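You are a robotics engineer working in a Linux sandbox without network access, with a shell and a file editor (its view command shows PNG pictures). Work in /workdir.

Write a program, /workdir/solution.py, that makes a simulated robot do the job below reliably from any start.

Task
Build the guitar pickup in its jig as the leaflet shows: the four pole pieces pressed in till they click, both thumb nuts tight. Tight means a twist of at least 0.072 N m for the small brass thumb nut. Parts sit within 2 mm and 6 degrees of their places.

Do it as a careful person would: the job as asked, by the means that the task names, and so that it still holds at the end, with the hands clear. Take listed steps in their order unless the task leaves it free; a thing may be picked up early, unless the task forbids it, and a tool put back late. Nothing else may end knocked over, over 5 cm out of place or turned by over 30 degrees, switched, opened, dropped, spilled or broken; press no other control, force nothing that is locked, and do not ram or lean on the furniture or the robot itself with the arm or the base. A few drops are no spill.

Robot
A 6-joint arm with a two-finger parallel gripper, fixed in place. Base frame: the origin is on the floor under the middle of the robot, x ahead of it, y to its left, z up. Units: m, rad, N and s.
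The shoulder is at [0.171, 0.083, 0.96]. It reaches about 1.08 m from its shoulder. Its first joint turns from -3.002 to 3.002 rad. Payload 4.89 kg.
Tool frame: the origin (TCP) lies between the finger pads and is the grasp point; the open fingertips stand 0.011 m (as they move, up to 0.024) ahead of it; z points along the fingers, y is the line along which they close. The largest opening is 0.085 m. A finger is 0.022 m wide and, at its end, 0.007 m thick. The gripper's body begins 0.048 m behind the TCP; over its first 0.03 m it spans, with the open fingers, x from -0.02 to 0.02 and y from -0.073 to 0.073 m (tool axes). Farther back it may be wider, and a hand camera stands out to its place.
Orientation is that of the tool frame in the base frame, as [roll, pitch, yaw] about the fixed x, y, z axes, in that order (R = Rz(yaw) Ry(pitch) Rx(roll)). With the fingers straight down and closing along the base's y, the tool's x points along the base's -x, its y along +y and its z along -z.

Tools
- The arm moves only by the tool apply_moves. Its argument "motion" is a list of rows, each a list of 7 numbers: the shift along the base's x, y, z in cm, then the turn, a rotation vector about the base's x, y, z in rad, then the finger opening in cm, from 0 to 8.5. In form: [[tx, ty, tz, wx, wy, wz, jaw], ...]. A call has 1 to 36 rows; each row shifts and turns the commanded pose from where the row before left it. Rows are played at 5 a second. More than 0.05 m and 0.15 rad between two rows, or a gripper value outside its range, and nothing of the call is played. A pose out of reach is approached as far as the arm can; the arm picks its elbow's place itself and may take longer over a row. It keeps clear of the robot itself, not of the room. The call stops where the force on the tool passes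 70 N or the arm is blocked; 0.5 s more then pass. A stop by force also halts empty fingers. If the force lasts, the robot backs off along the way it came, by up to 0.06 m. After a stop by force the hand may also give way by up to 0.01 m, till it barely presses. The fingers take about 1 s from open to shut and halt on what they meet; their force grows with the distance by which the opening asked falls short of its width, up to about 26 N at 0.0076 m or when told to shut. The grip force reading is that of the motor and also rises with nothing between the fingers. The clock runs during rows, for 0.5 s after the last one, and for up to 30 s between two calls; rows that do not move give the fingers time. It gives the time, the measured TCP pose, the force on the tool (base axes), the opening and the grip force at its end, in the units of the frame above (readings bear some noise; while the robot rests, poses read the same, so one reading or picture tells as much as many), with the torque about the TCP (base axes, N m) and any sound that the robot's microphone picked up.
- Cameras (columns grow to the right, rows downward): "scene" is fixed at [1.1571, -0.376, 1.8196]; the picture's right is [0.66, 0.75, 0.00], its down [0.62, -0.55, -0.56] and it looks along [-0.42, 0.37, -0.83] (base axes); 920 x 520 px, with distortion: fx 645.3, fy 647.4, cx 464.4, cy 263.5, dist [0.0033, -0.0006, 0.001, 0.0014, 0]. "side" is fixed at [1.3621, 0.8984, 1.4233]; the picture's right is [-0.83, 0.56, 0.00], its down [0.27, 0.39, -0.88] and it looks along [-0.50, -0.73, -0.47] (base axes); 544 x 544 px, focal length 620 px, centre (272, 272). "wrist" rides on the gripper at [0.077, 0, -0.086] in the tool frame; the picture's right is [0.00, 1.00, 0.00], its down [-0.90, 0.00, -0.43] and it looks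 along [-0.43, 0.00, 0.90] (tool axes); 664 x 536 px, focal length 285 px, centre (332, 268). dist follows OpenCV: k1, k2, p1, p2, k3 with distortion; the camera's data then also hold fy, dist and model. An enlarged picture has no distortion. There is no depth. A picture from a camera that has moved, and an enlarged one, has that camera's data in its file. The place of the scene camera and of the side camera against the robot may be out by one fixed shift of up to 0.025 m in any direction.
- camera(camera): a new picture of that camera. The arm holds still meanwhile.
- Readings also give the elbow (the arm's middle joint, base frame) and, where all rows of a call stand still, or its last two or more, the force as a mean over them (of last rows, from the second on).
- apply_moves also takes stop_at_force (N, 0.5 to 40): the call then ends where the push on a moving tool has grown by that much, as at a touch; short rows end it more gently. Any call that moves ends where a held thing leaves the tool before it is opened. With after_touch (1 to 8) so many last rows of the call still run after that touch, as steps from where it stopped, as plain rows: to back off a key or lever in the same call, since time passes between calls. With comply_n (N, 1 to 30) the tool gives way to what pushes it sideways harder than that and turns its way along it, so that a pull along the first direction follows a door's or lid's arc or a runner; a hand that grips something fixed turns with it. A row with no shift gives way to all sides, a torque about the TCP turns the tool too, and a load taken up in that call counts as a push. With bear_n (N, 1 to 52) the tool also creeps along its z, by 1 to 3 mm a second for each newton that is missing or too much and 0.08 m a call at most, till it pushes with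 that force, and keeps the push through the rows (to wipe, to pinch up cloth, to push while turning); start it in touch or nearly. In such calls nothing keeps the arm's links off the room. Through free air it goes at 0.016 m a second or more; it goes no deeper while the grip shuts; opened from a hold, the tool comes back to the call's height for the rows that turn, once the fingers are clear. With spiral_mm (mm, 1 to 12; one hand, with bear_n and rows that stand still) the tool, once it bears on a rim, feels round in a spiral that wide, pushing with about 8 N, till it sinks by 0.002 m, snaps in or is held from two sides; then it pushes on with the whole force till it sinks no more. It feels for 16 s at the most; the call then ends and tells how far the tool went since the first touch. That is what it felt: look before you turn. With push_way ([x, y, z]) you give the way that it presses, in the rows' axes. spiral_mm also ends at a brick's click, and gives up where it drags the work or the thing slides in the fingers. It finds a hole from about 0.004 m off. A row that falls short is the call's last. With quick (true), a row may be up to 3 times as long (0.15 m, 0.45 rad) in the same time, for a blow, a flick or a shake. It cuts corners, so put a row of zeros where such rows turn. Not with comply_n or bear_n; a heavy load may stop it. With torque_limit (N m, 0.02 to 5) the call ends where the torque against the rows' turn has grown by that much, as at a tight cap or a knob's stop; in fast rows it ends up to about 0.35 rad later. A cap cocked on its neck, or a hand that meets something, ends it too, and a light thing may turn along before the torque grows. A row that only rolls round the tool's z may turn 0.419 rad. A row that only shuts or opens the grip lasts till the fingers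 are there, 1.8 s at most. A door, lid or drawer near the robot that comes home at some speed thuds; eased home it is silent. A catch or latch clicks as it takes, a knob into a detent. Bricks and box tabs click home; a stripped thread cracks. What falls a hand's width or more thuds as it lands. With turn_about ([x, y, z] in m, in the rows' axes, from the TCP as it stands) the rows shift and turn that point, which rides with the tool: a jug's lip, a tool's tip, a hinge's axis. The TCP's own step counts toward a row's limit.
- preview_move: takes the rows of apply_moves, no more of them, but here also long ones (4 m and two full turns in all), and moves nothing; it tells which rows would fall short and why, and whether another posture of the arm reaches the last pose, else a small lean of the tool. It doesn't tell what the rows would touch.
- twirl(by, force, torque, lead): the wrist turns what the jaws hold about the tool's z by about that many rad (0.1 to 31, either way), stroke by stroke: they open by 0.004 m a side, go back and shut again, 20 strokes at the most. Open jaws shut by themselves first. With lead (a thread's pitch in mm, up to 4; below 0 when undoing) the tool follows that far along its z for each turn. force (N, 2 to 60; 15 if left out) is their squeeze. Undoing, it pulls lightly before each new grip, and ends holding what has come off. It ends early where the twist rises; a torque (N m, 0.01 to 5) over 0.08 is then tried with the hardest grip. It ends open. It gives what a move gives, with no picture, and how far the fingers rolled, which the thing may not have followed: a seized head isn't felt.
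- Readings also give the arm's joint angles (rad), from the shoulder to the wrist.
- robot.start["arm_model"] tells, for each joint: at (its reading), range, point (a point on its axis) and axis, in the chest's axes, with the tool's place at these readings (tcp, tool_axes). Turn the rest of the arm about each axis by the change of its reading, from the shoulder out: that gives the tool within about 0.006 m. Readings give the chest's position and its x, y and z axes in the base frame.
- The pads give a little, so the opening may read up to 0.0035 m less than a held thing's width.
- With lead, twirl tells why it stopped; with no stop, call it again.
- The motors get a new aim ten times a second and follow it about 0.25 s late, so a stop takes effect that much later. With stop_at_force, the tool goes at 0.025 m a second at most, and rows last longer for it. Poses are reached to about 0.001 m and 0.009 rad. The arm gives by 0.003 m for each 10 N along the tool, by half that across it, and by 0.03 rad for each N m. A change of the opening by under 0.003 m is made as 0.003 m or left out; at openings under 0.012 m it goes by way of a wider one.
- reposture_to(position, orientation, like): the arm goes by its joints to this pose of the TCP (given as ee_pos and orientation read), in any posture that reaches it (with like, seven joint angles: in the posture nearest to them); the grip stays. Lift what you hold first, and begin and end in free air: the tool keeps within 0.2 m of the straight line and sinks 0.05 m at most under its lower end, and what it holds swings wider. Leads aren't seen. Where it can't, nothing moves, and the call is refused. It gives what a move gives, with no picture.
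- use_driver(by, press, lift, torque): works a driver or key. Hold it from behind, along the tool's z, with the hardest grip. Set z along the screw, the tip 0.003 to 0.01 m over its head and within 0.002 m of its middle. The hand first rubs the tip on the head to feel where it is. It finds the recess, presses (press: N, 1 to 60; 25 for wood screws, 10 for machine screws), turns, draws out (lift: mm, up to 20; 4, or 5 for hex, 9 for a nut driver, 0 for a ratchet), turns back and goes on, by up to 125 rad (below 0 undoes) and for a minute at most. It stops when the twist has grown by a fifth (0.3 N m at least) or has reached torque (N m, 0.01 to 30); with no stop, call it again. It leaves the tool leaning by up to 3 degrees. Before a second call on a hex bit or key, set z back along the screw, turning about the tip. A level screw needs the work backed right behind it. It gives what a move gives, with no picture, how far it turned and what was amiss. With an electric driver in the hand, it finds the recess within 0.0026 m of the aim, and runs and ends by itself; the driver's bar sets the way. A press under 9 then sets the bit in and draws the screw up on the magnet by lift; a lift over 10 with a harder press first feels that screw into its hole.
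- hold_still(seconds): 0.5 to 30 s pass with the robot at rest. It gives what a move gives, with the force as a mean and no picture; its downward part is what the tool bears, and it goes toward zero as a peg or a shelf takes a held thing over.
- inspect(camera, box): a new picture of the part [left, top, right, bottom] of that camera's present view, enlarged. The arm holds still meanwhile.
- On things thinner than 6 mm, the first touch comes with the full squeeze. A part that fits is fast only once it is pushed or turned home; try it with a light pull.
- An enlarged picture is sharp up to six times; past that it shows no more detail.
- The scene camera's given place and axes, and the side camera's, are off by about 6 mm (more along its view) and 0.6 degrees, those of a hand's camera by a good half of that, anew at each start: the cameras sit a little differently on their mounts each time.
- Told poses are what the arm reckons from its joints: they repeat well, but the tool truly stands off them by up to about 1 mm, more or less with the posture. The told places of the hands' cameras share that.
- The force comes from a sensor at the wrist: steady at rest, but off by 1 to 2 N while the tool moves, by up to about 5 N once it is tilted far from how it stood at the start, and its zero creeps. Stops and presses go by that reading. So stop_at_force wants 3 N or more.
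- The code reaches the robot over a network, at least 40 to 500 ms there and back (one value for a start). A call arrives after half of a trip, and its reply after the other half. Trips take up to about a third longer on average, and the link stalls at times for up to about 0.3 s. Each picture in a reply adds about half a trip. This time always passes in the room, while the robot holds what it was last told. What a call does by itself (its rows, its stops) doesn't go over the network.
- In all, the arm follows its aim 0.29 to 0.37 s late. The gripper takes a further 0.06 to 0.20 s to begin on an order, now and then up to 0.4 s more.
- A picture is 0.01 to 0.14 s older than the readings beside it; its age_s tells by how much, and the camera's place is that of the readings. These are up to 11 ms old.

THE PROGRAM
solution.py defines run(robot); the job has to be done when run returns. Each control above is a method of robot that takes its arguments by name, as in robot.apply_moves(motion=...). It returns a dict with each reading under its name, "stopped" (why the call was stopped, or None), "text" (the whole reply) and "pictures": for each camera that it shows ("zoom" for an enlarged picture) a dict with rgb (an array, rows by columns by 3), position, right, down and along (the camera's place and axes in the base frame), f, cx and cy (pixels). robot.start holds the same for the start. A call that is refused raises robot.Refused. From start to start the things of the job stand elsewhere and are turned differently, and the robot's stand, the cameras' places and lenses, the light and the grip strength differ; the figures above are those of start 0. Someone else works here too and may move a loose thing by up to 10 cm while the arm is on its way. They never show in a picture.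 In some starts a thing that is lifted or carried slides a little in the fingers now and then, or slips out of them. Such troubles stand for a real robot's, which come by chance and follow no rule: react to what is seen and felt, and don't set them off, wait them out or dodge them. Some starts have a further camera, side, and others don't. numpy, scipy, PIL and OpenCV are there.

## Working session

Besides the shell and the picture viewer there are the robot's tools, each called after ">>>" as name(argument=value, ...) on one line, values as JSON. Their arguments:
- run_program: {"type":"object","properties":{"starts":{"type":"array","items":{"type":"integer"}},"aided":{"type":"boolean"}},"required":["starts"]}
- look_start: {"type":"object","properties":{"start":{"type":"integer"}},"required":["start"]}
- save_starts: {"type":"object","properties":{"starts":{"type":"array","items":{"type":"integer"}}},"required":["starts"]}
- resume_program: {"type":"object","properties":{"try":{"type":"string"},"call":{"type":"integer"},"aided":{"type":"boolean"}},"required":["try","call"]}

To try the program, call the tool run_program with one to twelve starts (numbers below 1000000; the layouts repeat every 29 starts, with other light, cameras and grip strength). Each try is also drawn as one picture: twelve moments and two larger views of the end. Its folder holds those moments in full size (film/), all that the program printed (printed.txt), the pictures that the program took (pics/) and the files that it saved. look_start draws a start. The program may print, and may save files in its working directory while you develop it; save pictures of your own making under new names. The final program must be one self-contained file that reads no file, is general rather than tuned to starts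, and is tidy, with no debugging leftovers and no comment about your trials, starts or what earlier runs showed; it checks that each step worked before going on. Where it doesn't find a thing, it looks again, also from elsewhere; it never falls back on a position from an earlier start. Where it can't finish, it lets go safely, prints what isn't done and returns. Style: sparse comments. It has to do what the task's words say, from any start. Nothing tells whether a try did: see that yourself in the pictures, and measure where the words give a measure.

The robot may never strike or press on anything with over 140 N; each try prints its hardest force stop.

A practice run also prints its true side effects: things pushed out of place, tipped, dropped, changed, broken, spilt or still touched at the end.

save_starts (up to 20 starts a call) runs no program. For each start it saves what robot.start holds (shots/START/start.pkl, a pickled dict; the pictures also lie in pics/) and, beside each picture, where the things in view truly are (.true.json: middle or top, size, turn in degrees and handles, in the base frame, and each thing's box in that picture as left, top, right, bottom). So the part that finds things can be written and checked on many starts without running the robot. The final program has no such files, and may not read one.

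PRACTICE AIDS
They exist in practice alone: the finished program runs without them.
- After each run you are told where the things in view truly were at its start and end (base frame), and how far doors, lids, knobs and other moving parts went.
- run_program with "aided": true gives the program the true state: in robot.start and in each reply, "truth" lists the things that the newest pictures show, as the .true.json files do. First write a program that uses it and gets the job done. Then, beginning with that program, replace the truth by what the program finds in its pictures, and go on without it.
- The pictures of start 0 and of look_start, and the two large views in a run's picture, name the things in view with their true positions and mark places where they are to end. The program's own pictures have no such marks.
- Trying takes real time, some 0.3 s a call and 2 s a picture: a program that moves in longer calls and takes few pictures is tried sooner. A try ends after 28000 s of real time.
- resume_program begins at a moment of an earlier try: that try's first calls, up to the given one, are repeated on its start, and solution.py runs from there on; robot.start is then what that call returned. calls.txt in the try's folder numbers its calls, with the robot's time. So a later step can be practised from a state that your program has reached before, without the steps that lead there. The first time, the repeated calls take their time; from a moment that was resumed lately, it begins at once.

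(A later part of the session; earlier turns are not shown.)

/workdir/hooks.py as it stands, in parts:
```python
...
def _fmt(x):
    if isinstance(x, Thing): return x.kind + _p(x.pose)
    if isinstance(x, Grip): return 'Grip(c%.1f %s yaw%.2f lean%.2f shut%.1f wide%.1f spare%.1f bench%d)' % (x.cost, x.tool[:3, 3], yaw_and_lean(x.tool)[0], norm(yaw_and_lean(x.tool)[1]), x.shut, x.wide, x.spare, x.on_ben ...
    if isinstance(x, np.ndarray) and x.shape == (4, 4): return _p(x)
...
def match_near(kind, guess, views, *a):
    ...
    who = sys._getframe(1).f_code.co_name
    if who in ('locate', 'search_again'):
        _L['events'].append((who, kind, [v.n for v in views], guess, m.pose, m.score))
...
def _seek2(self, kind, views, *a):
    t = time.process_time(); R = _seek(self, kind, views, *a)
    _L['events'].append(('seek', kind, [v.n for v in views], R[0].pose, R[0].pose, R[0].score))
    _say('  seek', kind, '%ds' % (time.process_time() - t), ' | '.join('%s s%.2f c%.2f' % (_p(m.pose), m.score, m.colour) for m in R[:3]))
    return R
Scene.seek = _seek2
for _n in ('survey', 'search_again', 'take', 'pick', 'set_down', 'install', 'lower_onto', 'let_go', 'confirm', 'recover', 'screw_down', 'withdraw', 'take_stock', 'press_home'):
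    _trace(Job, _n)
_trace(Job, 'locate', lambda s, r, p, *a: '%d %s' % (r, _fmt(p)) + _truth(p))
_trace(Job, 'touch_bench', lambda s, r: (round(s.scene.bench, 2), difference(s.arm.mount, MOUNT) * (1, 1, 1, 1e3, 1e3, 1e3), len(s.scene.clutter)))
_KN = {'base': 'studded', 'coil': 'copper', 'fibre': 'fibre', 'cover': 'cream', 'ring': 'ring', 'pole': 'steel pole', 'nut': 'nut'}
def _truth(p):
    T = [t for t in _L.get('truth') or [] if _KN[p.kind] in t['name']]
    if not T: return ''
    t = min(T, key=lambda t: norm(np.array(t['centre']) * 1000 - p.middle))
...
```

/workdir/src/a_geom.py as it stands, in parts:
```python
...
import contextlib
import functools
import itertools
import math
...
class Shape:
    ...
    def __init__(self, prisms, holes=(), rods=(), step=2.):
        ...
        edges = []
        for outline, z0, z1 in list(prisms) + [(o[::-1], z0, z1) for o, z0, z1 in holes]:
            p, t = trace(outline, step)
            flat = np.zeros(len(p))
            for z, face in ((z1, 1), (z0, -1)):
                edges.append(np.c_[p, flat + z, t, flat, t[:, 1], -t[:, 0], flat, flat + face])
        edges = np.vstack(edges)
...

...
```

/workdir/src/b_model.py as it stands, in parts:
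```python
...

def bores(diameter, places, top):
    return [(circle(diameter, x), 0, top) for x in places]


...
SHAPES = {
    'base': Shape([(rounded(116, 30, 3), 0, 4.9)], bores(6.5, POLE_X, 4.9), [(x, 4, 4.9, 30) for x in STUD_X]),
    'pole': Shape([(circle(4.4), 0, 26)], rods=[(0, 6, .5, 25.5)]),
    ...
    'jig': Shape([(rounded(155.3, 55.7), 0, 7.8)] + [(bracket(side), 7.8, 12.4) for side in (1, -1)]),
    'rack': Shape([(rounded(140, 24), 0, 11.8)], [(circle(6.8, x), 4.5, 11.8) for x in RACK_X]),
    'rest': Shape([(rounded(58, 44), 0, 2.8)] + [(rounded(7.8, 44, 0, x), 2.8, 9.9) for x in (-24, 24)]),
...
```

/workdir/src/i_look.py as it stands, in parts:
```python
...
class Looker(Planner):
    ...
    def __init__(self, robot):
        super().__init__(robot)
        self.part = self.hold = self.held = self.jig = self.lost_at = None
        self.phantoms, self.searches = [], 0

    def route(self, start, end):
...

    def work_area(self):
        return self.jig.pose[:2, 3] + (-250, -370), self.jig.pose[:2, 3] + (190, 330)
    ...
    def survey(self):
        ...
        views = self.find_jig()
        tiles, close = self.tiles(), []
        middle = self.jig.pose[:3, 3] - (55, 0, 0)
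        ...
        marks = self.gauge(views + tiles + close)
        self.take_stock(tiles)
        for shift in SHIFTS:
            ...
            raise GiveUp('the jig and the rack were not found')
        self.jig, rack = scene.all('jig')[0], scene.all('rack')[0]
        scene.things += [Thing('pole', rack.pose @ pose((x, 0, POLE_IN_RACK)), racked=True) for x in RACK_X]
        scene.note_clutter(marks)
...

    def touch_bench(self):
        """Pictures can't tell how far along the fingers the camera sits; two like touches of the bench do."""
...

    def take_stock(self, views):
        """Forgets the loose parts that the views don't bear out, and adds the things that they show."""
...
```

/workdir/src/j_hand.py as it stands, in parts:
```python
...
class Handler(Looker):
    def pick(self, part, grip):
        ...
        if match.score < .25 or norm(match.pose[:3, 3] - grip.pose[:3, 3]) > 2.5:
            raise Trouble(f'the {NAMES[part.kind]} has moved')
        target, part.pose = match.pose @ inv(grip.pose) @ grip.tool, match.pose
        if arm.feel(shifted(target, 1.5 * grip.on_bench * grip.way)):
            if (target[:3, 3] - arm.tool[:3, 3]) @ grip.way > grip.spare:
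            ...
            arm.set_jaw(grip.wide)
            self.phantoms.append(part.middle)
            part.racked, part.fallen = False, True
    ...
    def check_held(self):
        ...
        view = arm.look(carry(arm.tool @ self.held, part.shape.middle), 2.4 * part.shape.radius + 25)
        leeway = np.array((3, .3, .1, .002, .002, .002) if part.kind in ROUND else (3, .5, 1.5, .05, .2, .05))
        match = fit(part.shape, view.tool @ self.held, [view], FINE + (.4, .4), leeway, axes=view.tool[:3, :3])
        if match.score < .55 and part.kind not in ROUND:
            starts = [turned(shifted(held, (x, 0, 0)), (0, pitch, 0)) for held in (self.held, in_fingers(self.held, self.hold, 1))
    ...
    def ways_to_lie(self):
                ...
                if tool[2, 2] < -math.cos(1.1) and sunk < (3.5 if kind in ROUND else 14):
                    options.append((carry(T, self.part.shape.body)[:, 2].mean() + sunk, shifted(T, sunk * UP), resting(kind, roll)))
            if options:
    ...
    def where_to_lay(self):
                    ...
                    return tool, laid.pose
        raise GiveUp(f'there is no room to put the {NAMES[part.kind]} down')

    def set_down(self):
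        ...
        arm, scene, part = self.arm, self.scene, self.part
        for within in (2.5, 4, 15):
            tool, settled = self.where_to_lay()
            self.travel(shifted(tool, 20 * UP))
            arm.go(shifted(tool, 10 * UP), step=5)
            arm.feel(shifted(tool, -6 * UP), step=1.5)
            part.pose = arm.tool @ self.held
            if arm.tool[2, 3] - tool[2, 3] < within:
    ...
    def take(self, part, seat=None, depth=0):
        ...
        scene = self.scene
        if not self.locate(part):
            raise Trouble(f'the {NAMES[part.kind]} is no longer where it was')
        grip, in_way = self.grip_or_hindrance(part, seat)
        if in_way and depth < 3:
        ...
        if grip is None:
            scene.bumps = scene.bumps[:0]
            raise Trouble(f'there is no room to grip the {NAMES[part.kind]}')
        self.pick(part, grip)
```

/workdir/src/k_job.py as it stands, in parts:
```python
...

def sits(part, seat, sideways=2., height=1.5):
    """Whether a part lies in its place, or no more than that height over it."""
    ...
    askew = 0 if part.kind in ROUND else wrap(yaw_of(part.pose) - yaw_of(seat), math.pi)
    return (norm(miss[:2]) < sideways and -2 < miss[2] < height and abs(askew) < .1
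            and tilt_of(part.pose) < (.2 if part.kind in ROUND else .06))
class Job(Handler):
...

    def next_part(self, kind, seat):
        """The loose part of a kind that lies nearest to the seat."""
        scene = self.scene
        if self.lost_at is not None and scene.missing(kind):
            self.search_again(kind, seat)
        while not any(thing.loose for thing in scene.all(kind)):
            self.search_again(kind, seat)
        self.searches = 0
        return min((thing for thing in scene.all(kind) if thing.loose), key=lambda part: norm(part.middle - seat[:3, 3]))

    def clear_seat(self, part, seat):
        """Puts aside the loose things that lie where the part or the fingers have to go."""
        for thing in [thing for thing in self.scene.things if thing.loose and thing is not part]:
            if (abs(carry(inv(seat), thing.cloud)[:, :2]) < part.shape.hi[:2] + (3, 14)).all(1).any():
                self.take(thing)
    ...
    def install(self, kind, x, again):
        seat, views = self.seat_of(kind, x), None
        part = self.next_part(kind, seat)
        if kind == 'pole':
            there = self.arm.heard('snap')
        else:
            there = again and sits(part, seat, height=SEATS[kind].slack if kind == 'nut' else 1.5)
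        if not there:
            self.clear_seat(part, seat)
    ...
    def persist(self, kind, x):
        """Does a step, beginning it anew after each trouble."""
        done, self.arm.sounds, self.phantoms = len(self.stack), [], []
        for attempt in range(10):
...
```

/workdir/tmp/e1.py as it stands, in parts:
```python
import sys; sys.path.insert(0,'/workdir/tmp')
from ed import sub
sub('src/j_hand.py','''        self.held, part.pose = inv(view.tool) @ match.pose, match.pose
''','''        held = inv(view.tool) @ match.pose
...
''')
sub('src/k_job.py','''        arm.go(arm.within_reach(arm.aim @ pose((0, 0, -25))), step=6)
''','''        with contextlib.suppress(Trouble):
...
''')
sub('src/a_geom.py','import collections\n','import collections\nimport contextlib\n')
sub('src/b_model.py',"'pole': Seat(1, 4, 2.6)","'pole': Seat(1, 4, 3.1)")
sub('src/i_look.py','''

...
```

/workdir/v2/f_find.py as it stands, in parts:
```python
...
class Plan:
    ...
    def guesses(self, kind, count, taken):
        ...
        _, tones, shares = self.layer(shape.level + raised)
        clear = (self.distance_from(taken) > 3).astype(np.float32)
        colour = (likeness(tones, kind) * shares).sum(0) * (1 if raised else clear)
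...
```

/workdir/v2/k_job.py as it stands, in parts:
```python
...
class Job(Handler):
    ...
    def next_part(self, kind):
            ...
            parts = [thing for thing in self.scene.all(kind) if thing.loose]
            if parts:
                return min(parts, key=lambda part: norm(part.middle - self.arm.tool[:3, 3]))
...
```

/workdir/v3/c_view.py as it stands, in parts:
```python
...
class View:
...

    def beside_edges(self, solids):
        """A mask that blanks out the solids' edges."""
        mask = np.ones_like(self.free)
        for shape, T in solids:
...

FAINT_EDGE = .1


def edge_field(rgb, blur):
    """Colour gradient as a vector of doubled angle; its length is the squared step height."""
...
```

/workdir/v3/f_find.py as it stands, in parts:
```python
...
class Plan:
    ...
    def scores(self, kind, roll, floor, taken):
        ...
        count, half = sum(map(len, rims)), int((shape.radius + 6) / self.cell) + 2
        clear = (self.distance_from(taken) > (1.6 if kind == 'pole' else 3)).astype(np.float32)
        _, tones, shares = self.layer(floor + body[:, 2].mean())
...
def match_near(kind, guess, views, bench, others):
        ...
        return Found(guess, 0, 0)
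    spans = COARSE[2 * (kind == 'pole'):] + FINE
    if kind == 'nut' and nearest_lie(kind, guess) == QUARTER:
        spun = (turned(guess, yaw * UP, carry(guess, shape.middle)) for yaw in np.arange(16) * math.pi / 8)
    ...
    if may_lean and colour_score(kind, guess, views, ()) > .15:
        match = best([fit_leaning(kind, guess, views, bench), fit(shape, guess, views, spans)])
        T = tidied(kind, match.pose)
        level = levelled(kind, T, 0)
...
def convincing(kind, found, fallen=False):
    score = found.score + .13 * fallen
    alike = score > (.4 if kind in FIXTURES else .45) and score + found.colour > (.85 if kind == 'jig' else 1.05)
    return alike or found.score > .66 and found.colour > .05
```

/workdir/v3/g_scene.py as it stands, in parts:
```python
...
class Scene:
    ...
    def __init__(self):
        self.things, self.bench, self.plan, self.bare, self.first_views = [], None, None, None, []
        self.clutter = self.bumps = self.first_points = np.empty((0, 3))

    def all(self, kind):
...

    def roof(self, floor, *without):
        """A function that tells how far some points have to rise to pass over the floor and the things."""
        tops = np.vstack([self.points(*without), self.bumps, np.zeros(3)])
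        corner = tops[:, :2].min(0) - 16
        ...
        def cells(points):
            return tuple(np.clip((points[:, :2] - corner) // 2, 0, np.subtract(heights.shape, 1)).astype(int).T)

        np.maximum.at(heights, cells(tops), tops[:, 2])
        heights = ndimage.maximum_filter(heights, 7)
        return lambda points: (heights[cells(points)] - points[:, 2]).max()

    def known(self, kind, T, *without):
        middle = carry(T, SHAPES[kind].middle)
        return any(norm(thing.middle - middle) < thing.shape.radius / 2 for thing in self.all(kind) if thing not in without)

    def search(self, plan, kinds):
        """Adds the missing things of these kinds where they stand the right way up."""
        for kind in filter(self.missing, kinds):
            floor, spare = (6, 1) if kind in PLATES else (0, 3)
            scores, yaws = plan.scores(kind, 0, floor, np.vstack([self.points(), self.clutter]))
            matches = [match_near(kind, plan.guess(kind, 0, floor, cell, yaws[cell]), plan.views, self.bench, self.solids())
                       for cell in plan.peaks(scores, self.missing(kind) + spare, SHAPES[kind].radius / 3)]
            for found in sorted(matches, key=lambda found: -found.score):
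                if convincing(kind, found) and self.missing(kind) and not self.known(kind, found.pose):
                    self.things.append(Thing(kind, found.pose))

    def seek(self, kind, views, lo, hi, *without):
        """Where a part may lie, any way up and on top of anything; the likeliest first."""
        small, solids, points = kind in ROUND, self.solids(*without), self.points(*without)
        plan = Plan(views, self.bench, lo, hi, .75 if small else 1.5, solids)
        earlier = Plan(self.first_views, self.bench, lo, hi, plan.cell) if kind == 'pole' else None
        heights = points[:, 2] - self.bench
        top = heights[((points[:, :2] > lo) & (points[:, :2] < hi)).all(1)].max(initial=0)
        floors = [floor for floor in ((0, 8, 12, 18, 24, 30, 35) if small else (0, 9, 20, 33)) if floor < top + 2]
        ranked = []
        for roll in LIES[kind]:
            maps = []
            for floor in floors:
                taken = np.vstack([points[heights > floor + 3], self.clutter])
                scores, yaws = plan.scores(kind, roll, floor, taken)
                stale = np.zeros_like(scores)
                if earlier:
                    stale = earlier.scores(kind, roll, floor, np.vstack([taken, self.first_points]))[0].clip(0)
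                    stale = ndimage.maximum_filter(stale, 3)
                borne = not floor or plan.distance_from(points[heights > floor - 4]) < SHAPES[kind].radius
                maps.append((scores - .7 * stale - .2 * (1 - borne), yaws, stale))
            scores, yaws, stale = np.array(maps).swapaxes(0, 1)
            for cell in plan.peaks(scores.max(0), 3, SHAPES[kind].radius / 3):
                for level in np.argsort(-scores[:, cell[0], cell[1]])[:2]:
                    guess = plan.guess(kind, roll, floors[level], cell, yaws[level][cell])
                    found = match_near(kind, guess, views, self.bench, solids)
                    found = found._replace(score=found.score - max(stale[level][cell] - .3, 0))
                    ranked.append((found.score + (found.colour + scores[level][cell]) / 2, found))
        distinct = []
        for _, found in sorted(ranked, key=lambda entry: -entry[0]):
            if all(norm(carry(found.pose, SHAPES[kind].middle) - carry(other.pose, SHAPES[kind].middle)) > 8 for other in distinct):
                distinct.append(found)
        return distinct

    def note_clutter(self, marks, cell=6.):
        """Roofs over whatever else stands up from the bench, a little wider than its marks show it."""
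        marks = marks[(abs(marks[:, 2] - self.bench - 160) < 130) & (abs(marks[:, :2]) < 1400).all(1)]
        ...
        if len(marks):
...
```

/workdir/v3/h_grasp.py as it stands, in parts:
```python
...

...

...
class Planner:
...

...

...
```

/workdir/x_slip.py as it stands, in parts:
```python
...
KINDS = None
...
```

```bash
cd /workdir && cat > tmp/e2.py <<'E'
import sys; sys.path.insert(0,'/workdir/tmp')
from ed import sub
sub('src/a_geom.py','''        for outline, z0, z1 in list(prisms) + [(o[::-1], z0, z1) for o, z0, z1 in holes]:
            p, t = trace(outline, step)
            flat = np.zeros(len(p))
            for z, face in ((z1, 1), (z0, -1)):
''','''        for outline, z0, z1 in list(prisms) + [(o[::-1], z0, z1) for o, z0, z1 in holes]:
            p, t = trace(outline, step)
            flat = np.zeros(len(p))
            for z, face in ((z1, 1), (z0, -1))[:1 + (z0 <= self.foot[self.index(outline.mean(0))] or self.top[self.index(outline.mean(0))] > z0)]:
''') if 0 else None
sub('src/c_view.py','''    def beside_edges(self, solids):
        """A mask that blanks out the solids' edges."""
''','''    def unexplained(self, solids):
        """This view without the places where the solids' edges show."""
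        view = copy.copy(self)
        view.free = self.free & self.beside_edges(solids)
        return view

    def beside_edges(self, solids):
        """A mask that blanks out the solids' edges."""
''')
sub('src/c_view.py','''

FAINT_EDGE = .1
''','''
    def flanks(self, feet, heads, radius):
        """How clearly both flanks of each rod show."""
        ends = self.project(np.array([feet, heads]))
        normals = unit(ends[1] - ends[0])[:, ::-1] * (-1, 1)
        scale = self.f / carry(self.to_camera, (feet + heads) / 2)[:, 2].clip(1)
        half = radius * scale * np.hypot(1, (normals * (ends.mean(0) - self.centre)).sum(1) / self.f)
        field = self.field(1.) * (self.free / (np.linalg.norm(self.field(1.), axis=-1) + FAINT_EDGE ** 2))[..., None]
        field = cv2.GaussianBlur(field, (0, 0), np.median(scale))
        axes = ends[0, :, None] + (ends[1] - ends[0])[:, None] * np.linspace(.07, .93, 6)[:, None]
        doubled = np.c_[normals[:, 0] ** 2 - normals[:, 1] ** 2, 2 * normals.prod(1)]
        sides = [np.vstack([self.sample(field, some) for some in np.array_split(axes + (side * half[:, None] * normals)[:, None], len(axes) // 30000 + 1)])
                 for side in (1, -1)]
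        return np.sqrt(np.prod([(side * doubled[:, None]).sum(-1).mean(1).clip(0) + .03 for side in sides], 0))


FAINT_EDGE = .1
''')
sub('src/a_geom.py','import functools\n','import copy\nimport functools\n')
sub('src/g_scene.py','''    def roof(self, floor, *without):
        """A function that tells how far some points have to rise to pass over the floor and the things."""
''','''    def relief(self, floor, spread, *without):
        """A function that tells the height of the floor or the things within spread of some places."""
''')
sub('src/g_scene.py','''            return tuple(np.clip((points[:, :2] - corner) // 2, 0, np.subtract(heights.shape, 1)).astype(int).T)

        np.maximum.at(heights, cells(tops), tops[:, 2])
        heights = ndimage.maximum_filter(heights, 7)
        return lambda points: (heights[cells(points)] - points[:, 2]).max()
''','''            return tuple(np.clip((points[:, :2] - corner) // 2, 0, np.subtract(heights.shape, 1)).astype(int).T)

        np.maximum.at(heights, cells(tops), tops[:, 2])
        heights = ndimage.maximum_filter(ndimage.grey_closing(heights, 2), spread + 1)
        return lambda points: heights[cells(points)]

    def roof(self, floor, *without):
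        """A function that tells how far some points have to rise to pass over the floor and the things."""
        height = self.relief(floor, 6, *without)
        return lambda points: (height(points) - points[:, 2]).max()

    def pole_places(self, lo, hi, *without):
        """The two ends of a pole piece, for each way in which it may stand, lie or lean."""
        under, beside = (self.relief(self.bench, spread, *without) for spread in (0, 4))
        places = np.mgrid[lo[0]:hi[0]:2, lo[1]:hi[1]:2].reshape(2, -1).T
        places = np.c_[places, under(places)]
        ends = [(places, places + 26 * UP)]
        for yaw in np.arange(28) * math.pi / 14:
            level = np.array([math.cos(yaw), math.sin(yaw), 0])
            if yaw < math.pi - .01:
                ends.append((places + 3 * UP - 13 * level, places + 3 * UP + 13 * level))
            for pitch in (.2, .4, .6, .85, 1.1, 1.35):
                feet, axis = places + 3 * math.cos(pitch) * UP, level * math.cos(pitch) + UP * math.sin(pitch)
                feet = feet[np.any([beside(feet + run * axis) > feet[:, 2] + run * axis[2] - 3.5 for run in (8, 16, 24)], 0)]
                feet = feet[np.all([under(feet + run * axis) < feet[:, 2] + run * axis[2] for run in (8, 16, 24)], 0)]
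                ends.append((feet, feet + 26 * axis))
        return np.concatenate(ends, 1)
''')
E
python tmp/e2.py; cat > tmp/pole.py <<'E'
import sys,time; sys.path.insert(0,'/workdir/tmp')
from poledata import *
def scene_of(D,n):
    s=Scene(); s.bench=D['views'][n]['bench']; s.things=[Thing(k,T) for k,T,l in D['views'][n]['things']]; s.clutter=D['clutter']; return s
def area_of(views,s):
    P=np.array([v.on_level(np.array([332.,268]),s.bench+10) for v in views])[:,:2]
    if np.ptp(P,axis=0).max()>100:
        j=s.all('jig')[0].pose[:2,3]; return j+(-250,-370),j+(190,330)
    c=P.mean(0); return c-115,c+115
if __name__=='__main__':
  for k,(run,D,ns) in enumerate(cases()):
    if k%2!=int(sys.argv[1]): continue
    s=scene_of(D,ns[0]); views=[view(D,n) for n in ns]; lo,hi=area_of(views,s); truth=lost_poles(D,ns)
    t=time.process_time()
    feet,heads=s.pole_places(lo,hi); t1=time.process_time()-t
    U=[v.unexplained(s.solids()) for v in views]
    E=np.array([v.flanks(feet,heads,3) for v in U]); mid=(feet+heads)/2
    seen=np.array([v.sees(mid) for v in views])
    score=(E*seen).sum(0)/np.maximum(seen.sum(0),2.5)
    out=[]; sc=score.copy()
    for _ in range(25):
        i=sc.argmax(); d=min(norm(mid[i]-c) for c,_,_ in truth); out.append('%.2f%s'%(sc[i],'*%d'%d if d<8 else '')); sc[np.linalg.norm(mid-mid[i],axis=1)<9]=0
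    print(run,ns[0],len(truth),len(feet),'%.1f %.1fs'%(t1,time.process_time()-t),' '.join(o for j,o in enumerate(out) if j<5 or '*' in o and (out.__setitem__(j,o) or 1)),[j for j,o in enumerate(out) if '*' in o],flush=True)
E
export OMP_NUM_THREADS=1; (python tmp/pole.py 0 > tmp/o0.txt 2>&1 &  python tmp/pole.py 1 > tmp/o1.txt 2>&1; wait); sort tmp/o0.txt tmp/o1.txt
```

```text
022_start41 50 4 407150 0.4 2.1s 0.59 0.57 0.57 0.55 0.54 0.53*0 0.42*0 [5, 18]
022_start41 53 4 1666976 1.5 10.2s 0.78 0.75 0.73 0.72 0.72 []
023_start35 54 4 477759 0.3 2.2s 0.71*1 0.70 0.69*2 0.67 0.66 0.50*3 [0, 2, 8]
023_start35 57 4 1690687 1.3 8.8s 0.87 0.84 0.79 0.78 0.77 0.75*0 [8]
023_start43 42 4 457837 0.3 2.2s 0.64 0.62 0.59*3 0.59 0.56 0.52*0 [2, 8]
023_start43 45 4 1630967 1.3 8.3s 0.82 0.80 0.74 0.72 0.71 0.65*1 [23]
023_start47 52 4 431163 0.3 2.1s 0.72*1 0.65 0.61 0.61 0.56 0.53*4 0.49*0 0.43*1 [0, 10, 15, 23]
023_start47 55 4 1714437 1.2 8.9s 0.89 0.85 0.84 0.80 0.78*1 [4]
024_start103 36 1 380065 0.3 2.1s 0.56 0.53 0.53 0.53 0.49 []
024_start103 47 1 387076 0.2 1.9s 0.55 0.54 0.52 0.51 0.49 []
025_start117 60 1 513021 0.3 2.7s 0.64 0.62 0.62 0.59 0.58 []
025_start117 70 1 537313 0.3 2.5s 0.66 0.63 0.61 0.59 0.55 []
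025_start118 79 1 442562 0.3 2.3s 0.60 0.56 0.55 0.51 0.50 []
025_start119 102 1 435076 0.2 2.3s 0.58 0.56 0.55 0.55 0.55 []
025_start119 114 1 440410 0.3 2.4s 0.58 0.55 0.55 0.54 0.54 0.47*0 [16]
025_start119 30 1 466593 0.3 2.3s 0.63*4 0.59*5 0.58 0.54 0.53 [0, 1]
025_start119 42 1 273377 0.2 1.5s 0.73*0 0.52 0.50 0.49 0.48 [0]
025_start119 57 1 399610 0.3 2.0s 0.59 0.59 0.56 0.54 0.53 []
025_start119 83 1 418936 0.3 2.2s 0.56 0.54 0.51 0.51 0.50 []
025_start120 30 1 391460 0.2 2.0s 0.72*0 0.53 0.50 0.50 0.49 [0]
025_start120 42 1 418600 0.3 2.2s 0.61 0.59 0.57 0.56 0.55 []
025_start120 61 1 418413 0.3 2.2s 0.65*5 0.59 0.55 0.54*6 0.51 [0, 3]
025_start121 49 1 502123 0.3 2.8s 0.58 0.54 0.52 0.51 0.51 []
```

```bash
cd /workdir && cat > tmp/pv.py <<'E'
import sys; sys.path.insert(0,'/workdir/tmp')
from pole import *
ims=[]
for run,ns in (('025_start118',[79,80,81,82]),('025_start121',[49,50,51,52]),('025_start117',[60,61,62,63])):
    D=load(run); s=scene_of(D,ns[0]); views=[view(D,n) for n in ns]; c=lost_poles(D,ns)[0][0]
    for v in views[::2]:
        u=v.unexplained(s.solids()); m=np.linalg.norm(u.field(1.),axis=-1); e=(np.sqrt(m)/.4).clip(0,1)*u.free
        p=v.project(c).astype(int); x,y=np.clip(p[0]-110,0,444),np.clip(p[1]-90,0,356)
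        ims+= [cv2.resize(np.ascontiguousarray(a[y:y+180,x:x+220]),None,fx=2,fy=2) for a in (v.rgb[...,::-1],np.dstack([(e*255).astype(np.uint8)]*3))]
sheet(ims,4,s=.9)
E
python tmp/pv.py
```

```text
(no output)
```

View /workdir/tmp/a.png

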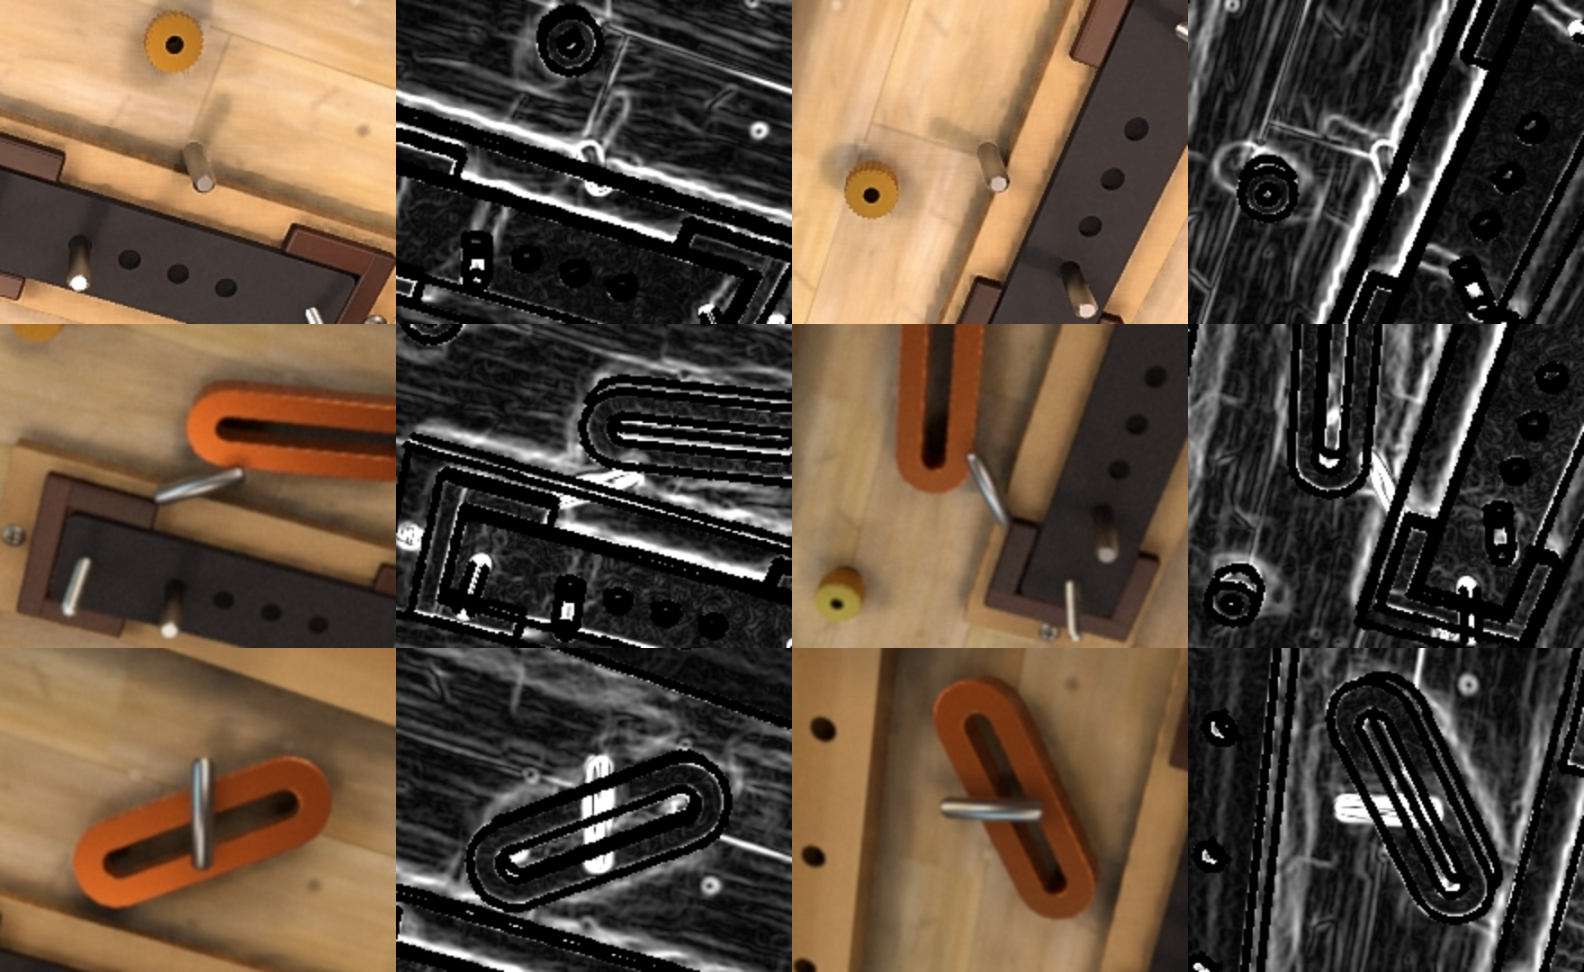

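```bash
cd /workdir && cat > tmp/e3.py <<'E'
import sys,re; sys.path.insert(0,'/workdir/tmp')
from ed import sub
def cut(path,a,b,new=''):
    s=open('/workdir/'+path).read(); i=s.index(a); j=s.index(b,i) if b else len(s); open('/workdir/'+path,'w').write(s[:i]+new+s[j:])
sub('src/a_geom.py','import copy\n','')
cut('src/c_view.py','    def unexplained(','    def beside_edges')
cut('src/c_view.py','    def flanks(','\n\nFAINT_EDGE','''    def changes_since(self, earlier):
        """How much each pixel stands out as changed against a picture from the same place."""
        pixels = np.indices(self.free.shape)[::-1].transpose(1, 2, 0)
        new, old = (np.log(cv2.GaussianBlur(view.rgb.astype(np.float32), (0, 0), .8) + 20) for view in (self, earlier))
        old = earlier.sample(old, earlier.project(self.eye + 300 * self.rays(pixels)))
        old += np.median((new - old)[self.free > 0], 0)
        change = np.square(new - new.clip(cv2.erode(old, None), cv2.dilate(old, None))).sum(2)
        change = change / (change + .3 ** 2) * self.free
        return cv2.GaussianBlur(change, (0, 0), self.f / 250) - .6 * cv2.GaussianBlur(change, (0, 0), self.f / 40)
''')
# blind holes show no lower rim
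sub('src/a_geom.py','''        for outline, z0, z1 in list(prisms) + [(o[::-1], z0, z1) for o, z0, z1 in holes]:
            p, t = trace(outline, step)
            flat = np.zeros(len(p))
            for z, face in ((z1, 1), (z0, -1)):
                edges.append(np.c_[p, flat + z, t, flat, t[:, 1], -t[:, 0], flat, flat + face])
''','''        rims = [(o, z, face) for o, z0, z1 in prisms for z, face in ((z1, 1), (z0, -1))]
        rims += [(o[::-1], z, face) for o, z0, z1 in holes for z, face in ((z1, 1), (z0, -1)) if face > 0 or z0 == 0]
        for outline, z, face in rims:
            p, t = trace(outline, step)
            flat = np.zeros(len(p))
            edges.append(np.c_[p, flat + z, t, flat, t[:, 1], -t[:, 0], flat, flat + face])
''')
sub('src/b_model.py',"bores(6.5, POLE_X, 4.9)","bores(6.5, POLE_X, 4.9, 1)")
sub('src/b_model.py','''def bores(diameter, places, top):
    return [(circle(diameter, x), 0, top) for x in places]''','''def bores(diameter, places, top, foot=0):
    return [(circle(diameter, x), foot, top) for x in places]''')
sub('src/b_model.py',"[(circle(6.8, x), 4.5, 11.8) for x in RACK_X]","bores(6.8, RACK_X, 11.8, 4.5)")
sub('src/f_find.py','''        match = best([fit_leaning(kind, guess, views, bench), fit(shape, guess, views, spans)])
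''','''        if kind == 'pole':
            match = best(fit(shape, guess @ pose((0, 0, slide)), views, spans, FREE / 4, others) for slide in (0, -4, 4))
        else:
            match = best([fit_leaning(kind, guess, views, bench), fit(shape, guess, views, spans)])
''')
sub('src/f_find.py','''    spans = COARSE[2 * (kind == 'pole'):] + FINE
''','''    spans = COARSE[kind == 'pole':] + FINE
''')
sub('src/f_find.py',"(1.6 if kind == 'pole' else 3)","3")
sub('src/f_find.py',"clear = (self.distance_from(taken) > 3)","clear = (self.distance_from(taken) > 3)")
sub('src/g_scene.py','''        self.things, self.bench, self.plan, self.bare, self.first_views = [], None, None, None, []
        self.clutter = self.bumps = self.first_points = np.empty((0, 3))
''','''        self.things, self.bench, self.plan, self.bare = [], None, None, None
        self.clutter = self.bumps = np.empty((0, 3))
''')
cut('src/g_scene.py','    def pole_places','    def known(')
cut('src/g_scene.py','    def seek(','    def note_clutter','''    def seek(self, kind, views, lo, hi, *without):
        """Where a part may lie, any way up and on top of anything."""
        small, solids, points = kind in ROUND, self.solids(*without), self.points(*without)
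        plan = Plan(views, self.bench, lo, hi, .75 if small else 1.5, solids)
        heights = points[:, 2] - self.bench
        top = heights[((points[:, :2] > lo) & (points[:, :2] < hi)).all(1)].max(initial=0)
        floors = [floor for floor in ((0, 8, 12, 18, 24, 30, 35) if small else (0, 9, 20, 33)) if floor < top + 2]
        matches = []
        for roll in LIES[kind]:
            maps = []
            for floor in floors:
                scores, yaws = plan.scores(kind, roll, floor, np.vstack([points[heights > floor + 3], self.clutter]))
                borne = not floor or plan.distance_from(points[heights > floor - 4]) < SHAPES[kind].radius
                maps.append((scores - .2 * (1 - borne), yaws))
            scores, yaws = np.array(maps).swapaxes(0, 1)
            for cell in plan.peaks(scores.max(0), 3, SHAPES[kind].radius / 3):
                for level in np.argsort(-scores[:, cell[0], cell[1]])[:2]:
                    guess = plan.guess(kind, roll, floors[level], cell, yaws[level][cell])
                    matches.append(match_near(kind, guess, views, self.bench, solids))
        return matches

    def pole_places(self, lo, hi):
        """The two ends of a pole piece, for each way in which it may stand, lie or lean."""
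        under, beside = (self.relief(self.bench, spread) for spread in (0, 4))
        places = np.mgrid[lo[0]:hi[0]:2, lo[1]:hi[1]:2].reshape(2, -1).T
        places = np.c_[places, under(places)]
        ends = [(places, places + 26 * UP)]
        for yaw in np.arange(24) * math.pi / 12:
            level = np.array([math.cos(yaw), math.sin(yaw), 0])
            if yaw < 3:
                ends.append((places + 3 * UP - 13 * level, places + 3 * UP + 13 * level))
            for pitch in (0, .2, .4, .6, .85, 1.1, 1.35):
                feet, axis = places + 3 * math.cos(pitch) * UP, level * math.cos(pitch) + UP * math.sin(pitch)
                feet = feet[np.any([beside(feet + run * axis) > feet[:, 2] + run * axis[2] - 3.5 for run in (8, 16, 24)], 0)
                            & (pitch or feet[:, 2] > self.bench + 5)]
                feet = feet[np.all([under(feet + run * axis) < feet[:, 2] + run * axis[2] for run in (8, 16, 24)], 0)]
                ends.append((feet, feet + 26 * axis))
        return np.concatenate(ends, 1)

    def stray_poles(self, before, after, lo, hi):
        """A pole piece looks too like its surroundings, so it is sought where the pictures have changed.
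        Gives, for each such place, how well a pole piece explains the change and the likeliest poses."""
        changes = [view.changes_since(earlier) for view, earlier in zip(after, before)]

        def evidence(points):
            seen = np.array([view.sees(points) for view in after])
            values = [ndimage.map_coordinates(change, np.moveaxis(view.project(points), -1, 0)[::-1], order=0)
                      for view, change in zip(after, changes)]
            return (np.sqrt(np.clip(values, 0, 1)) * seen).sum(0) / np.maximum(seen.sum(0), 1.3)

        grid = np.mgrid[lo[0]:hi[0]:2, lo[1]:hi[1]:2, 3:36:8].reshape(3, -1).T + self.bench * UP
        strength = evidence(grid)
        for _ in range(6):
            spot = grid[strength.argmax()]
            strength[np.linalg.norm((grid - spot)[:, :2], axis=1) < 16] = 0
            feet, heads = self.pole_places(spot[:2] - 24, spot[:2] + 24)
            scores = np.mean([evidence(feet + share * (heads - feet)) for share in np.linspace(.08, .92, 6)], 0)
            score, poses = scores.max(), []
            for _ in range(6):
                k = scores.argmax()
                poses.append(tidied('pole', pose(feet[k], turn_between(UP, unit(heads[k] - feet[k])))))
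                scores[np.linalg.norm(np.c_[feet - feet[k], heads - heads[k]], axis=1) < 7] = 0
            yield score, poses

''')
sub('src/g_scene.py',"& (pitch or feet[:, 2] > self.bench + 5)]","& (feet[:, 2] + 99 * pitch > self.bench + 5)]")

sub('src/i_look.py','''        self.part = self.hold = self.held = self.jig = self.lost_at = None
        self.phantoms, self.searches = [], 0
''','''        self.part = self.hold = self.held = self.jig = None
        self.lost, self.before = [], []
''')
sub('src/i_look.py','''    def work_area(self):''','''    def side_views(self, widths):
        """Pictures of the rack and the jig from three sides, from the same places each time."""
        arm, middle, views = self.arm, self.jig.pose[:3, 3] - (55, 0, 0), []
        for yaw, height in ((0, 150), (-1.5, 130), (1.5, 130)):
            self.travel(arm.within_reach(hand_pose(middle + (20, 0, height), yaw)), Arm.OPEN)
            views += [arm.look(middle - 10 * np.array([math.cos(yaw), math.sin(yaw), 0]), width) for width in widths]
        return views

    def watch(self):
        return self.side_views((330, 999))

    def work_area(self):''')
cut('src/i_look.py','        tiles, close = self.tiles(), []','        self.take_stock(tiles)','''        tiles = self.tiles()
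        arm.go(hand_pose((min(self.jig.pose[0, 3] - 55, 740), self.jig.pose[1, 3], self.SURVEY - 35)))
        marks = self.gauge(views + tiles + self.side_views([330]))
''')
cut('src/i_look.py',"        scene.things += [Thing('pole'",'    def touch_bench','''        scene.things += [Thing('pole', T, racked=True) for T in scene.rack_places()]
        scene.note_clutter(marks)
        self.touch_bench()

''')
sub('src/i_look.py',"self.jig, rack = scene.all('jig')[0], scene.all('rack')[0]","self.jig = scene.all('jig')[0]")
sub('src/g_scene.py','''    def known(self''','''    def rack_places(self):
        return [self.all('rack')[0].pose @ pose((x, 0, POLE_IN_RACK)) for x in RACK_X]

    def known(self''')
cut('src/i_look.py','    def take_stock(',None,'''    def check_stock(self, views):
        """Counts the loose parts as lost that the views should show and don't."""
        scene = self.scene
        for part in [thing for thing in scene.things if thing.loose and thing.kind != 'pole']:
            shown = [view for view in views if view.sees(part.cloud).mean() > .9]
            if shown and not convincing(part.kind, match_near(part.kind, part.pose, shown, scene.bench, scene.solids(part)), part.fallen):
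                self.forget(part)

    def take_stock(self, views):
        """Brings the list of things up to date with the views of the whole bench."""
        scene = self.scene
        plan = Plan(views, scene.bench, *self.work_area())
        self.check_stock(views)
        scene.search(plan, [kind for kind in Scene.COUNTS if kind != 'pole'])
        if scene.plan is None:
            scene.note_bare(plan)

    def forget(self, part):
        self.scene.things.remove(part)
        self.lost.append(part)

    def doubt(self, kind, T):
        """How much less a match counts for the failures at its place."""
        middle = carry(T, SHAPES[kind].middle)
        return .1 * sum(norm(middle - place) < 8 for place, _ in self.failures)

    def leads(self, kind, seat, last, shift):
        """Looks for a lost part, around where it was last or over the whole bench. Gives scores with poses to try."""
        scene = self.scene
        if kind == 'pole':
            views = self.watch()
            homes = [fit(SHAPES[kind], T, views[::2], FINE[1:], UPRIGHT / 3) for T in scene.rack_places()]
            return ([(home.score + .1, [home.pose]) for home in homes if home.score > .4]
                    + list(scene.stray_poles(self.before, views, *self.work_area())))
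        if last is None:
            views, area = self.tiles(shift), self.work_area()
            self.take_stock(views)
        else:
            point = np.r_[last[:2], scene.bench + 10]
            views = [view for yaw in (.3, .3 + QUARTER) for view in self.close_views(point, 330, yaw, 130)]
            area = point[:2] - 115, point[:2] + 115
            self.check_stock(views)
        matches = scene.missing(kind) and scene.seek(kind, views, *area) + [match_near(kind, seat, views, scene.bench, scene.solids())]
        return [(found.score + found.colour / 2 - .15, [found.pose]) for found in matches or ()]

    def search_again(self, kind, seat, last=None, shift=(0, 0)):
        """Follows up the best leads to a lost part from close by."""
        scene, tried = self.scene, []
        leads = [(score - 2 * self.doubt(kind, poses[0]), poses) for score, poses in self.leads(kind, seat, last, shift)]
        for score, poses in sorted(leads, key=lambda lead: -lead[0]):
            part = Thing(kind, poses[0], fallen=True)
            if score > .3 and len(tried) < 3 and not scene.known(kind, part.pose) and all(norm(part.middle - place) > 8 for place in tried):
                tried.append(part.middle)
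                if self.locate(part, poses):
                    scene.things.append(part)
                    return
                self.failures.append((tried[-1], None))

    def locate(self, part, guesses=()):
        """Measures a loose part from close by; tells whether it is there."""
        scene, kind, middle = self.scene, part.kind, part.middle
        yaw = QUARTER if part.racked else .3 if kind in ROUND else yaw_of(part.pose)
        views = self.close_views(middle, 2.2 * part.shape.radius + 45, yaw, 62 if kind == 'pole' else 80)
        if part.racked:
            match = fit(part.shape, part.pose, views, FINE, UPRIGHT, scene.solids(part))
            part.pose = match.pose
            return match.score > .3
        matches = [match_near(kind, T, views, scene.bench, scene.solids(part)) for T in guesses or [part.pose]]
        if kind != 'pole' and (guesses or not convincing(kind, matches[0])):
            reach = part.shape.radius + 15
            matches += scene.seek(kind, views, middle[:2] - reach, middle[:2] + reach, part)
        matches = [found._replace(score=found.score - self.doubt(kind, found.pose)) for found in matches
                   if not scene.known(kind, found.pose, part)]
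        found = max(matches, key=lambda found: found.score + found.colour / 2 * (kind != 'pole'), default=None)
        if found is None or not convincing(kind, found, part.fallen):
            return False
        part.pose = found.pose
        return True
''')
sub('src/f_find.py','''    score = found.score + .13 * fallen
''','''    if kind == 'pole':
        return found.score > .42
    score = found.score + .13 * fallen
''')
sub('src/h_grasp.py','''        self.arm, self.scene = Arm(robot), Scene()
''','''        self.arm, self.scene = Arm(robot), Scene()
        self.failures = []
''')
sub('src/h_grasp.py','''        return min((grip for grip in grips if grip.cost < 99), key=lambda grip: grip.cost, default=None)
''','''        return min((grip for grip in grips if grip.cost < 99), key=lambda grip: grip.cost, default=None)
''')
sub('src/h_grasp.py','''        at_seat = scene''','''        failed = [hold for place, hold in self.failures if norm(place - part.middle) < 8]
        at_seat = scene''')
sub('src/h_grasp.py',"2 * max(2.2 - bite, 0) + .035 * abs(offset)","5 * max(2.2 - bite, 0) + .035 * abs(offset)")
sub('src/h_grasp.py',"+ self.crowding(final, wide) + 2.5 * (not direct))","+ self.crowding(final, wide) + 2.5 * (not direct) + 2.5 * failed.count(hold))")
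sub('src/h_grasp.py',"depth > to_bench - .9, direct)","depth < wanted - .3, direct)")
sub('src/h_grasp.py',"spare on_bench direct","spare grounded direct")
sub('src/h_grasp.py',"# A grip on the part at pose; the hand comes along the way, over the last stretch slowly, and may fall short by spare.","# A grip on the part at pose. The hand comes along the way, over the last stretch slowly, and may fall short by spare;\n# if grounded, it goes on till the fingers touch what lies under them.")
sub('src/j_hand.py',"grip.on_bench","grip.grounded")
sub('src/j_hand.py','''            raise Trouble(f'the {NAMES[part.kind]} has moved')
''','''            self.failures.append((part.middle, None))
            raise Trouble(f'the {NAMES[part.kind]} has moved')
''')
sub('src/j_hand.py',"self.phantoms.append(part.middle)","self.failures.append((part.middle, grip.hold))")
sub('src/j_hand.py','''        if not self.locate(part):
''','''        if not self.locate(part):
            self.forget(part)
''')
sub('src/j_hand.py','''            scene.bumps = scene.bumps[:0]
            raise''','''            scene.bumps = scene.bumps[:0]
            self.failures.append((part.middle, None))
            raise''')
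# in-hand fit of plates held by their faces
sub('src/j_hand.py','''        leeway = np.array((3, .3, .1, .002, .002, .002) if part.kind in ROUND else (3, .5, 1.5, .05, .2, .05))
''','''        edge_on = part.kind in ROUND or self.hold.height > 2 * self.hold.width
        leeway = np.array((3, .3, .1, .002, .002, .002) if edge_on else (3, .5, 1.5, .05, .2, .05))
''')
sub('src/j_hand.py',"if match.score < .55 and part.kind not in ROUND:","if match.score < .55 and not edge_on:")
sub('src/j_hand.py',"or self.hold.height > 2 * self.hold.width","or self.hold.half_length > 5 * self.hold.width")
sub('src/j_hand.py',"options.append((carry(T, self.part.shape.body)[:, 2].mean() + sunk,","options.append((15 * abs(more) + sunk,")
sub('src/j_hand.py','''        for within in (2.5, 4, 15):
''','''        for within in ((2.5, 4, 15) if part.kind in ROUND else (11, 15, 15)):
''')
sub('src/j_hand.py','''            self.travel(shifted(tool, 20 * UP))
            arm.go(shifted(tool, 10 * UP), step=5)
            arm.feel(shifted(tool, -6 * UP), step=1.5)
''','''            self.travel(shifted(tool, 20 * UP))
            arm.feel(shifted(tool, -8 * UP), step=1.5)
''')
sub('src/j_hand.py','''        raise GiveUp(f'there is no room to put the''','''        scene.bumps = scene.bumps[:0]
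        raise Trouble(f'there is no room to put the''')
cut('src/k_job.py','    def next_part','    def clear_seat','''    def next_part(self, kind, seat):
        """The loose part of a kind that lies nearest to the seat, once the lost parts have been looked for."""
        scene = self.scene
        for _ in range(6):
            if self.lost and scene.missing((lost := self.lost.pop()).kind):
                self.search_again(lost.kind, seat, lost.middle)
        for shift in SHIFTS + SHIFTS[:1]:
            parts = [thing for thing in scene.all(kind) if thing.loose]
            if parts and not (kind == 'pole' and scene.missing(kind) and shift == SHIFTS[0]):
                return min(parts, key=lambda part: norm(part.middle - seat[:3, 3]))
            self.search_again(kind, seat, shift=shift)
        raise GiveUp(f'the {NAMES[kind]} was not found')

''')
sub('src/k_job.py',"if parts and not (kind == 'pole' and scene.missing(kind) and shift == SHIFTS[0]):","if parts:")
sub('src/k_job.py','''        seat, views = self.seat_of(kind, x), None
''','''        seat, views = self.seat_of(kind, x), None
        if kind == 'pole' and not again and not self.scene.missing(kind):
            self.before = self.watch()
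''')
sub('src/k_job.py',"done, self.arm.sounds, self.phantoms = len(self.stack), [], []","done, self.arm.sounds, self.failures = len(self.stack), [], []")
sub('src/k_job.py',"def sits(part, seat, sideways=2., height=1.5):","def sits(part, seat, height=1.5):")
sub('src/k_job.py',"norm(miss[:2]) < sideways and","norm(miss[:2]) < (3.5 if part.kind == 'nut' else 2) and")
sub('hooks.py','x.on_bench','x.grounded')
sub('hooks.py',"who in ('locate', 'search_again')","who in ('locate', 'leads', '<listcomp>')")
sub('hooks.py','''    t = time.process_time(); R = _seek(self, kind, views, *a)
''','''    t = time.process_time(); R0 = _seek(self, kind, views, *a); R = sorted(R0, key=lambda m: -m.score - m.colour / 2)
''')
sub('hooks.py','''for m in R[:3]))
    return R
Scene.seek = _seek2
''','''for m in R[:3]))
    return R0
Scene.seek = _seek2
_stray = Scene.stray_poles
def _stray2(self, before, after, *a):
    t = time.process_time(); R = list(_stray(self, before, after, *a))
    _L['events'].append(('stray', 'pole', [v.n for v in after], [v.n for v in before], max(R, key=lambda r: r[0])[1][0], 0))
    _say('  stray %ds' % (time.process_time() - t), ' | '.join('%.2f %s' % (s, _p(P[0])) for s, P in sorted(R, key=lambda r: -r[0])[:4]))
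    return R
Scene.stray_poles = _stray2
''')
E
python tmp/e3.py && sed -i "s/^KINDS = None/KINDS = ('pole',)/; s/^P_DROP, P_TILT, MAX_DROPS = .*/P_DROP, P_TILT, MAX_DROPS = 1., .7, 6/" x_slip.py && cat > x_poles.py <<'E'

STEPS = STEPS[:5]
E
python build.py hooks.py x_slip.py x_poles.py && python --version && grep -n "phantoms\|lost_at\|searches\|first_\|merit" src/*.py; OMP_NUM_THREADS=1 python - <<'E'
import sys,time; sys.path.insert(0,'/workdir/tmp')
from pole import *
D=load('025_start118'); s=scene_of(D,79); a=[view(D,n) for n in (79,80,81,82)]
t=time.time(); j=s.all('jig')[0].pose[:2,3]
for sc,P in s.stray_poles(a,[view(D,n) for n in (79,80,81,82)],j+(-250,-370),j+(190,330)): print(sc,P[0][:3,3])
print(time.time()-t)
E
```

```text
Python 3.13.15
0.0 [ 486.17 -328.98  860.51]
0.0 [ 486.17 -328.98  860.51]
0.0 [ 486.17 -328.98  860.51]
0.0 [ 486.17 -328.98  860.51]
0.0 [ 486.17 -328.98  860.51]
0.0 [ 486.17 -328.98  860.51]
0.7096061706542969
```

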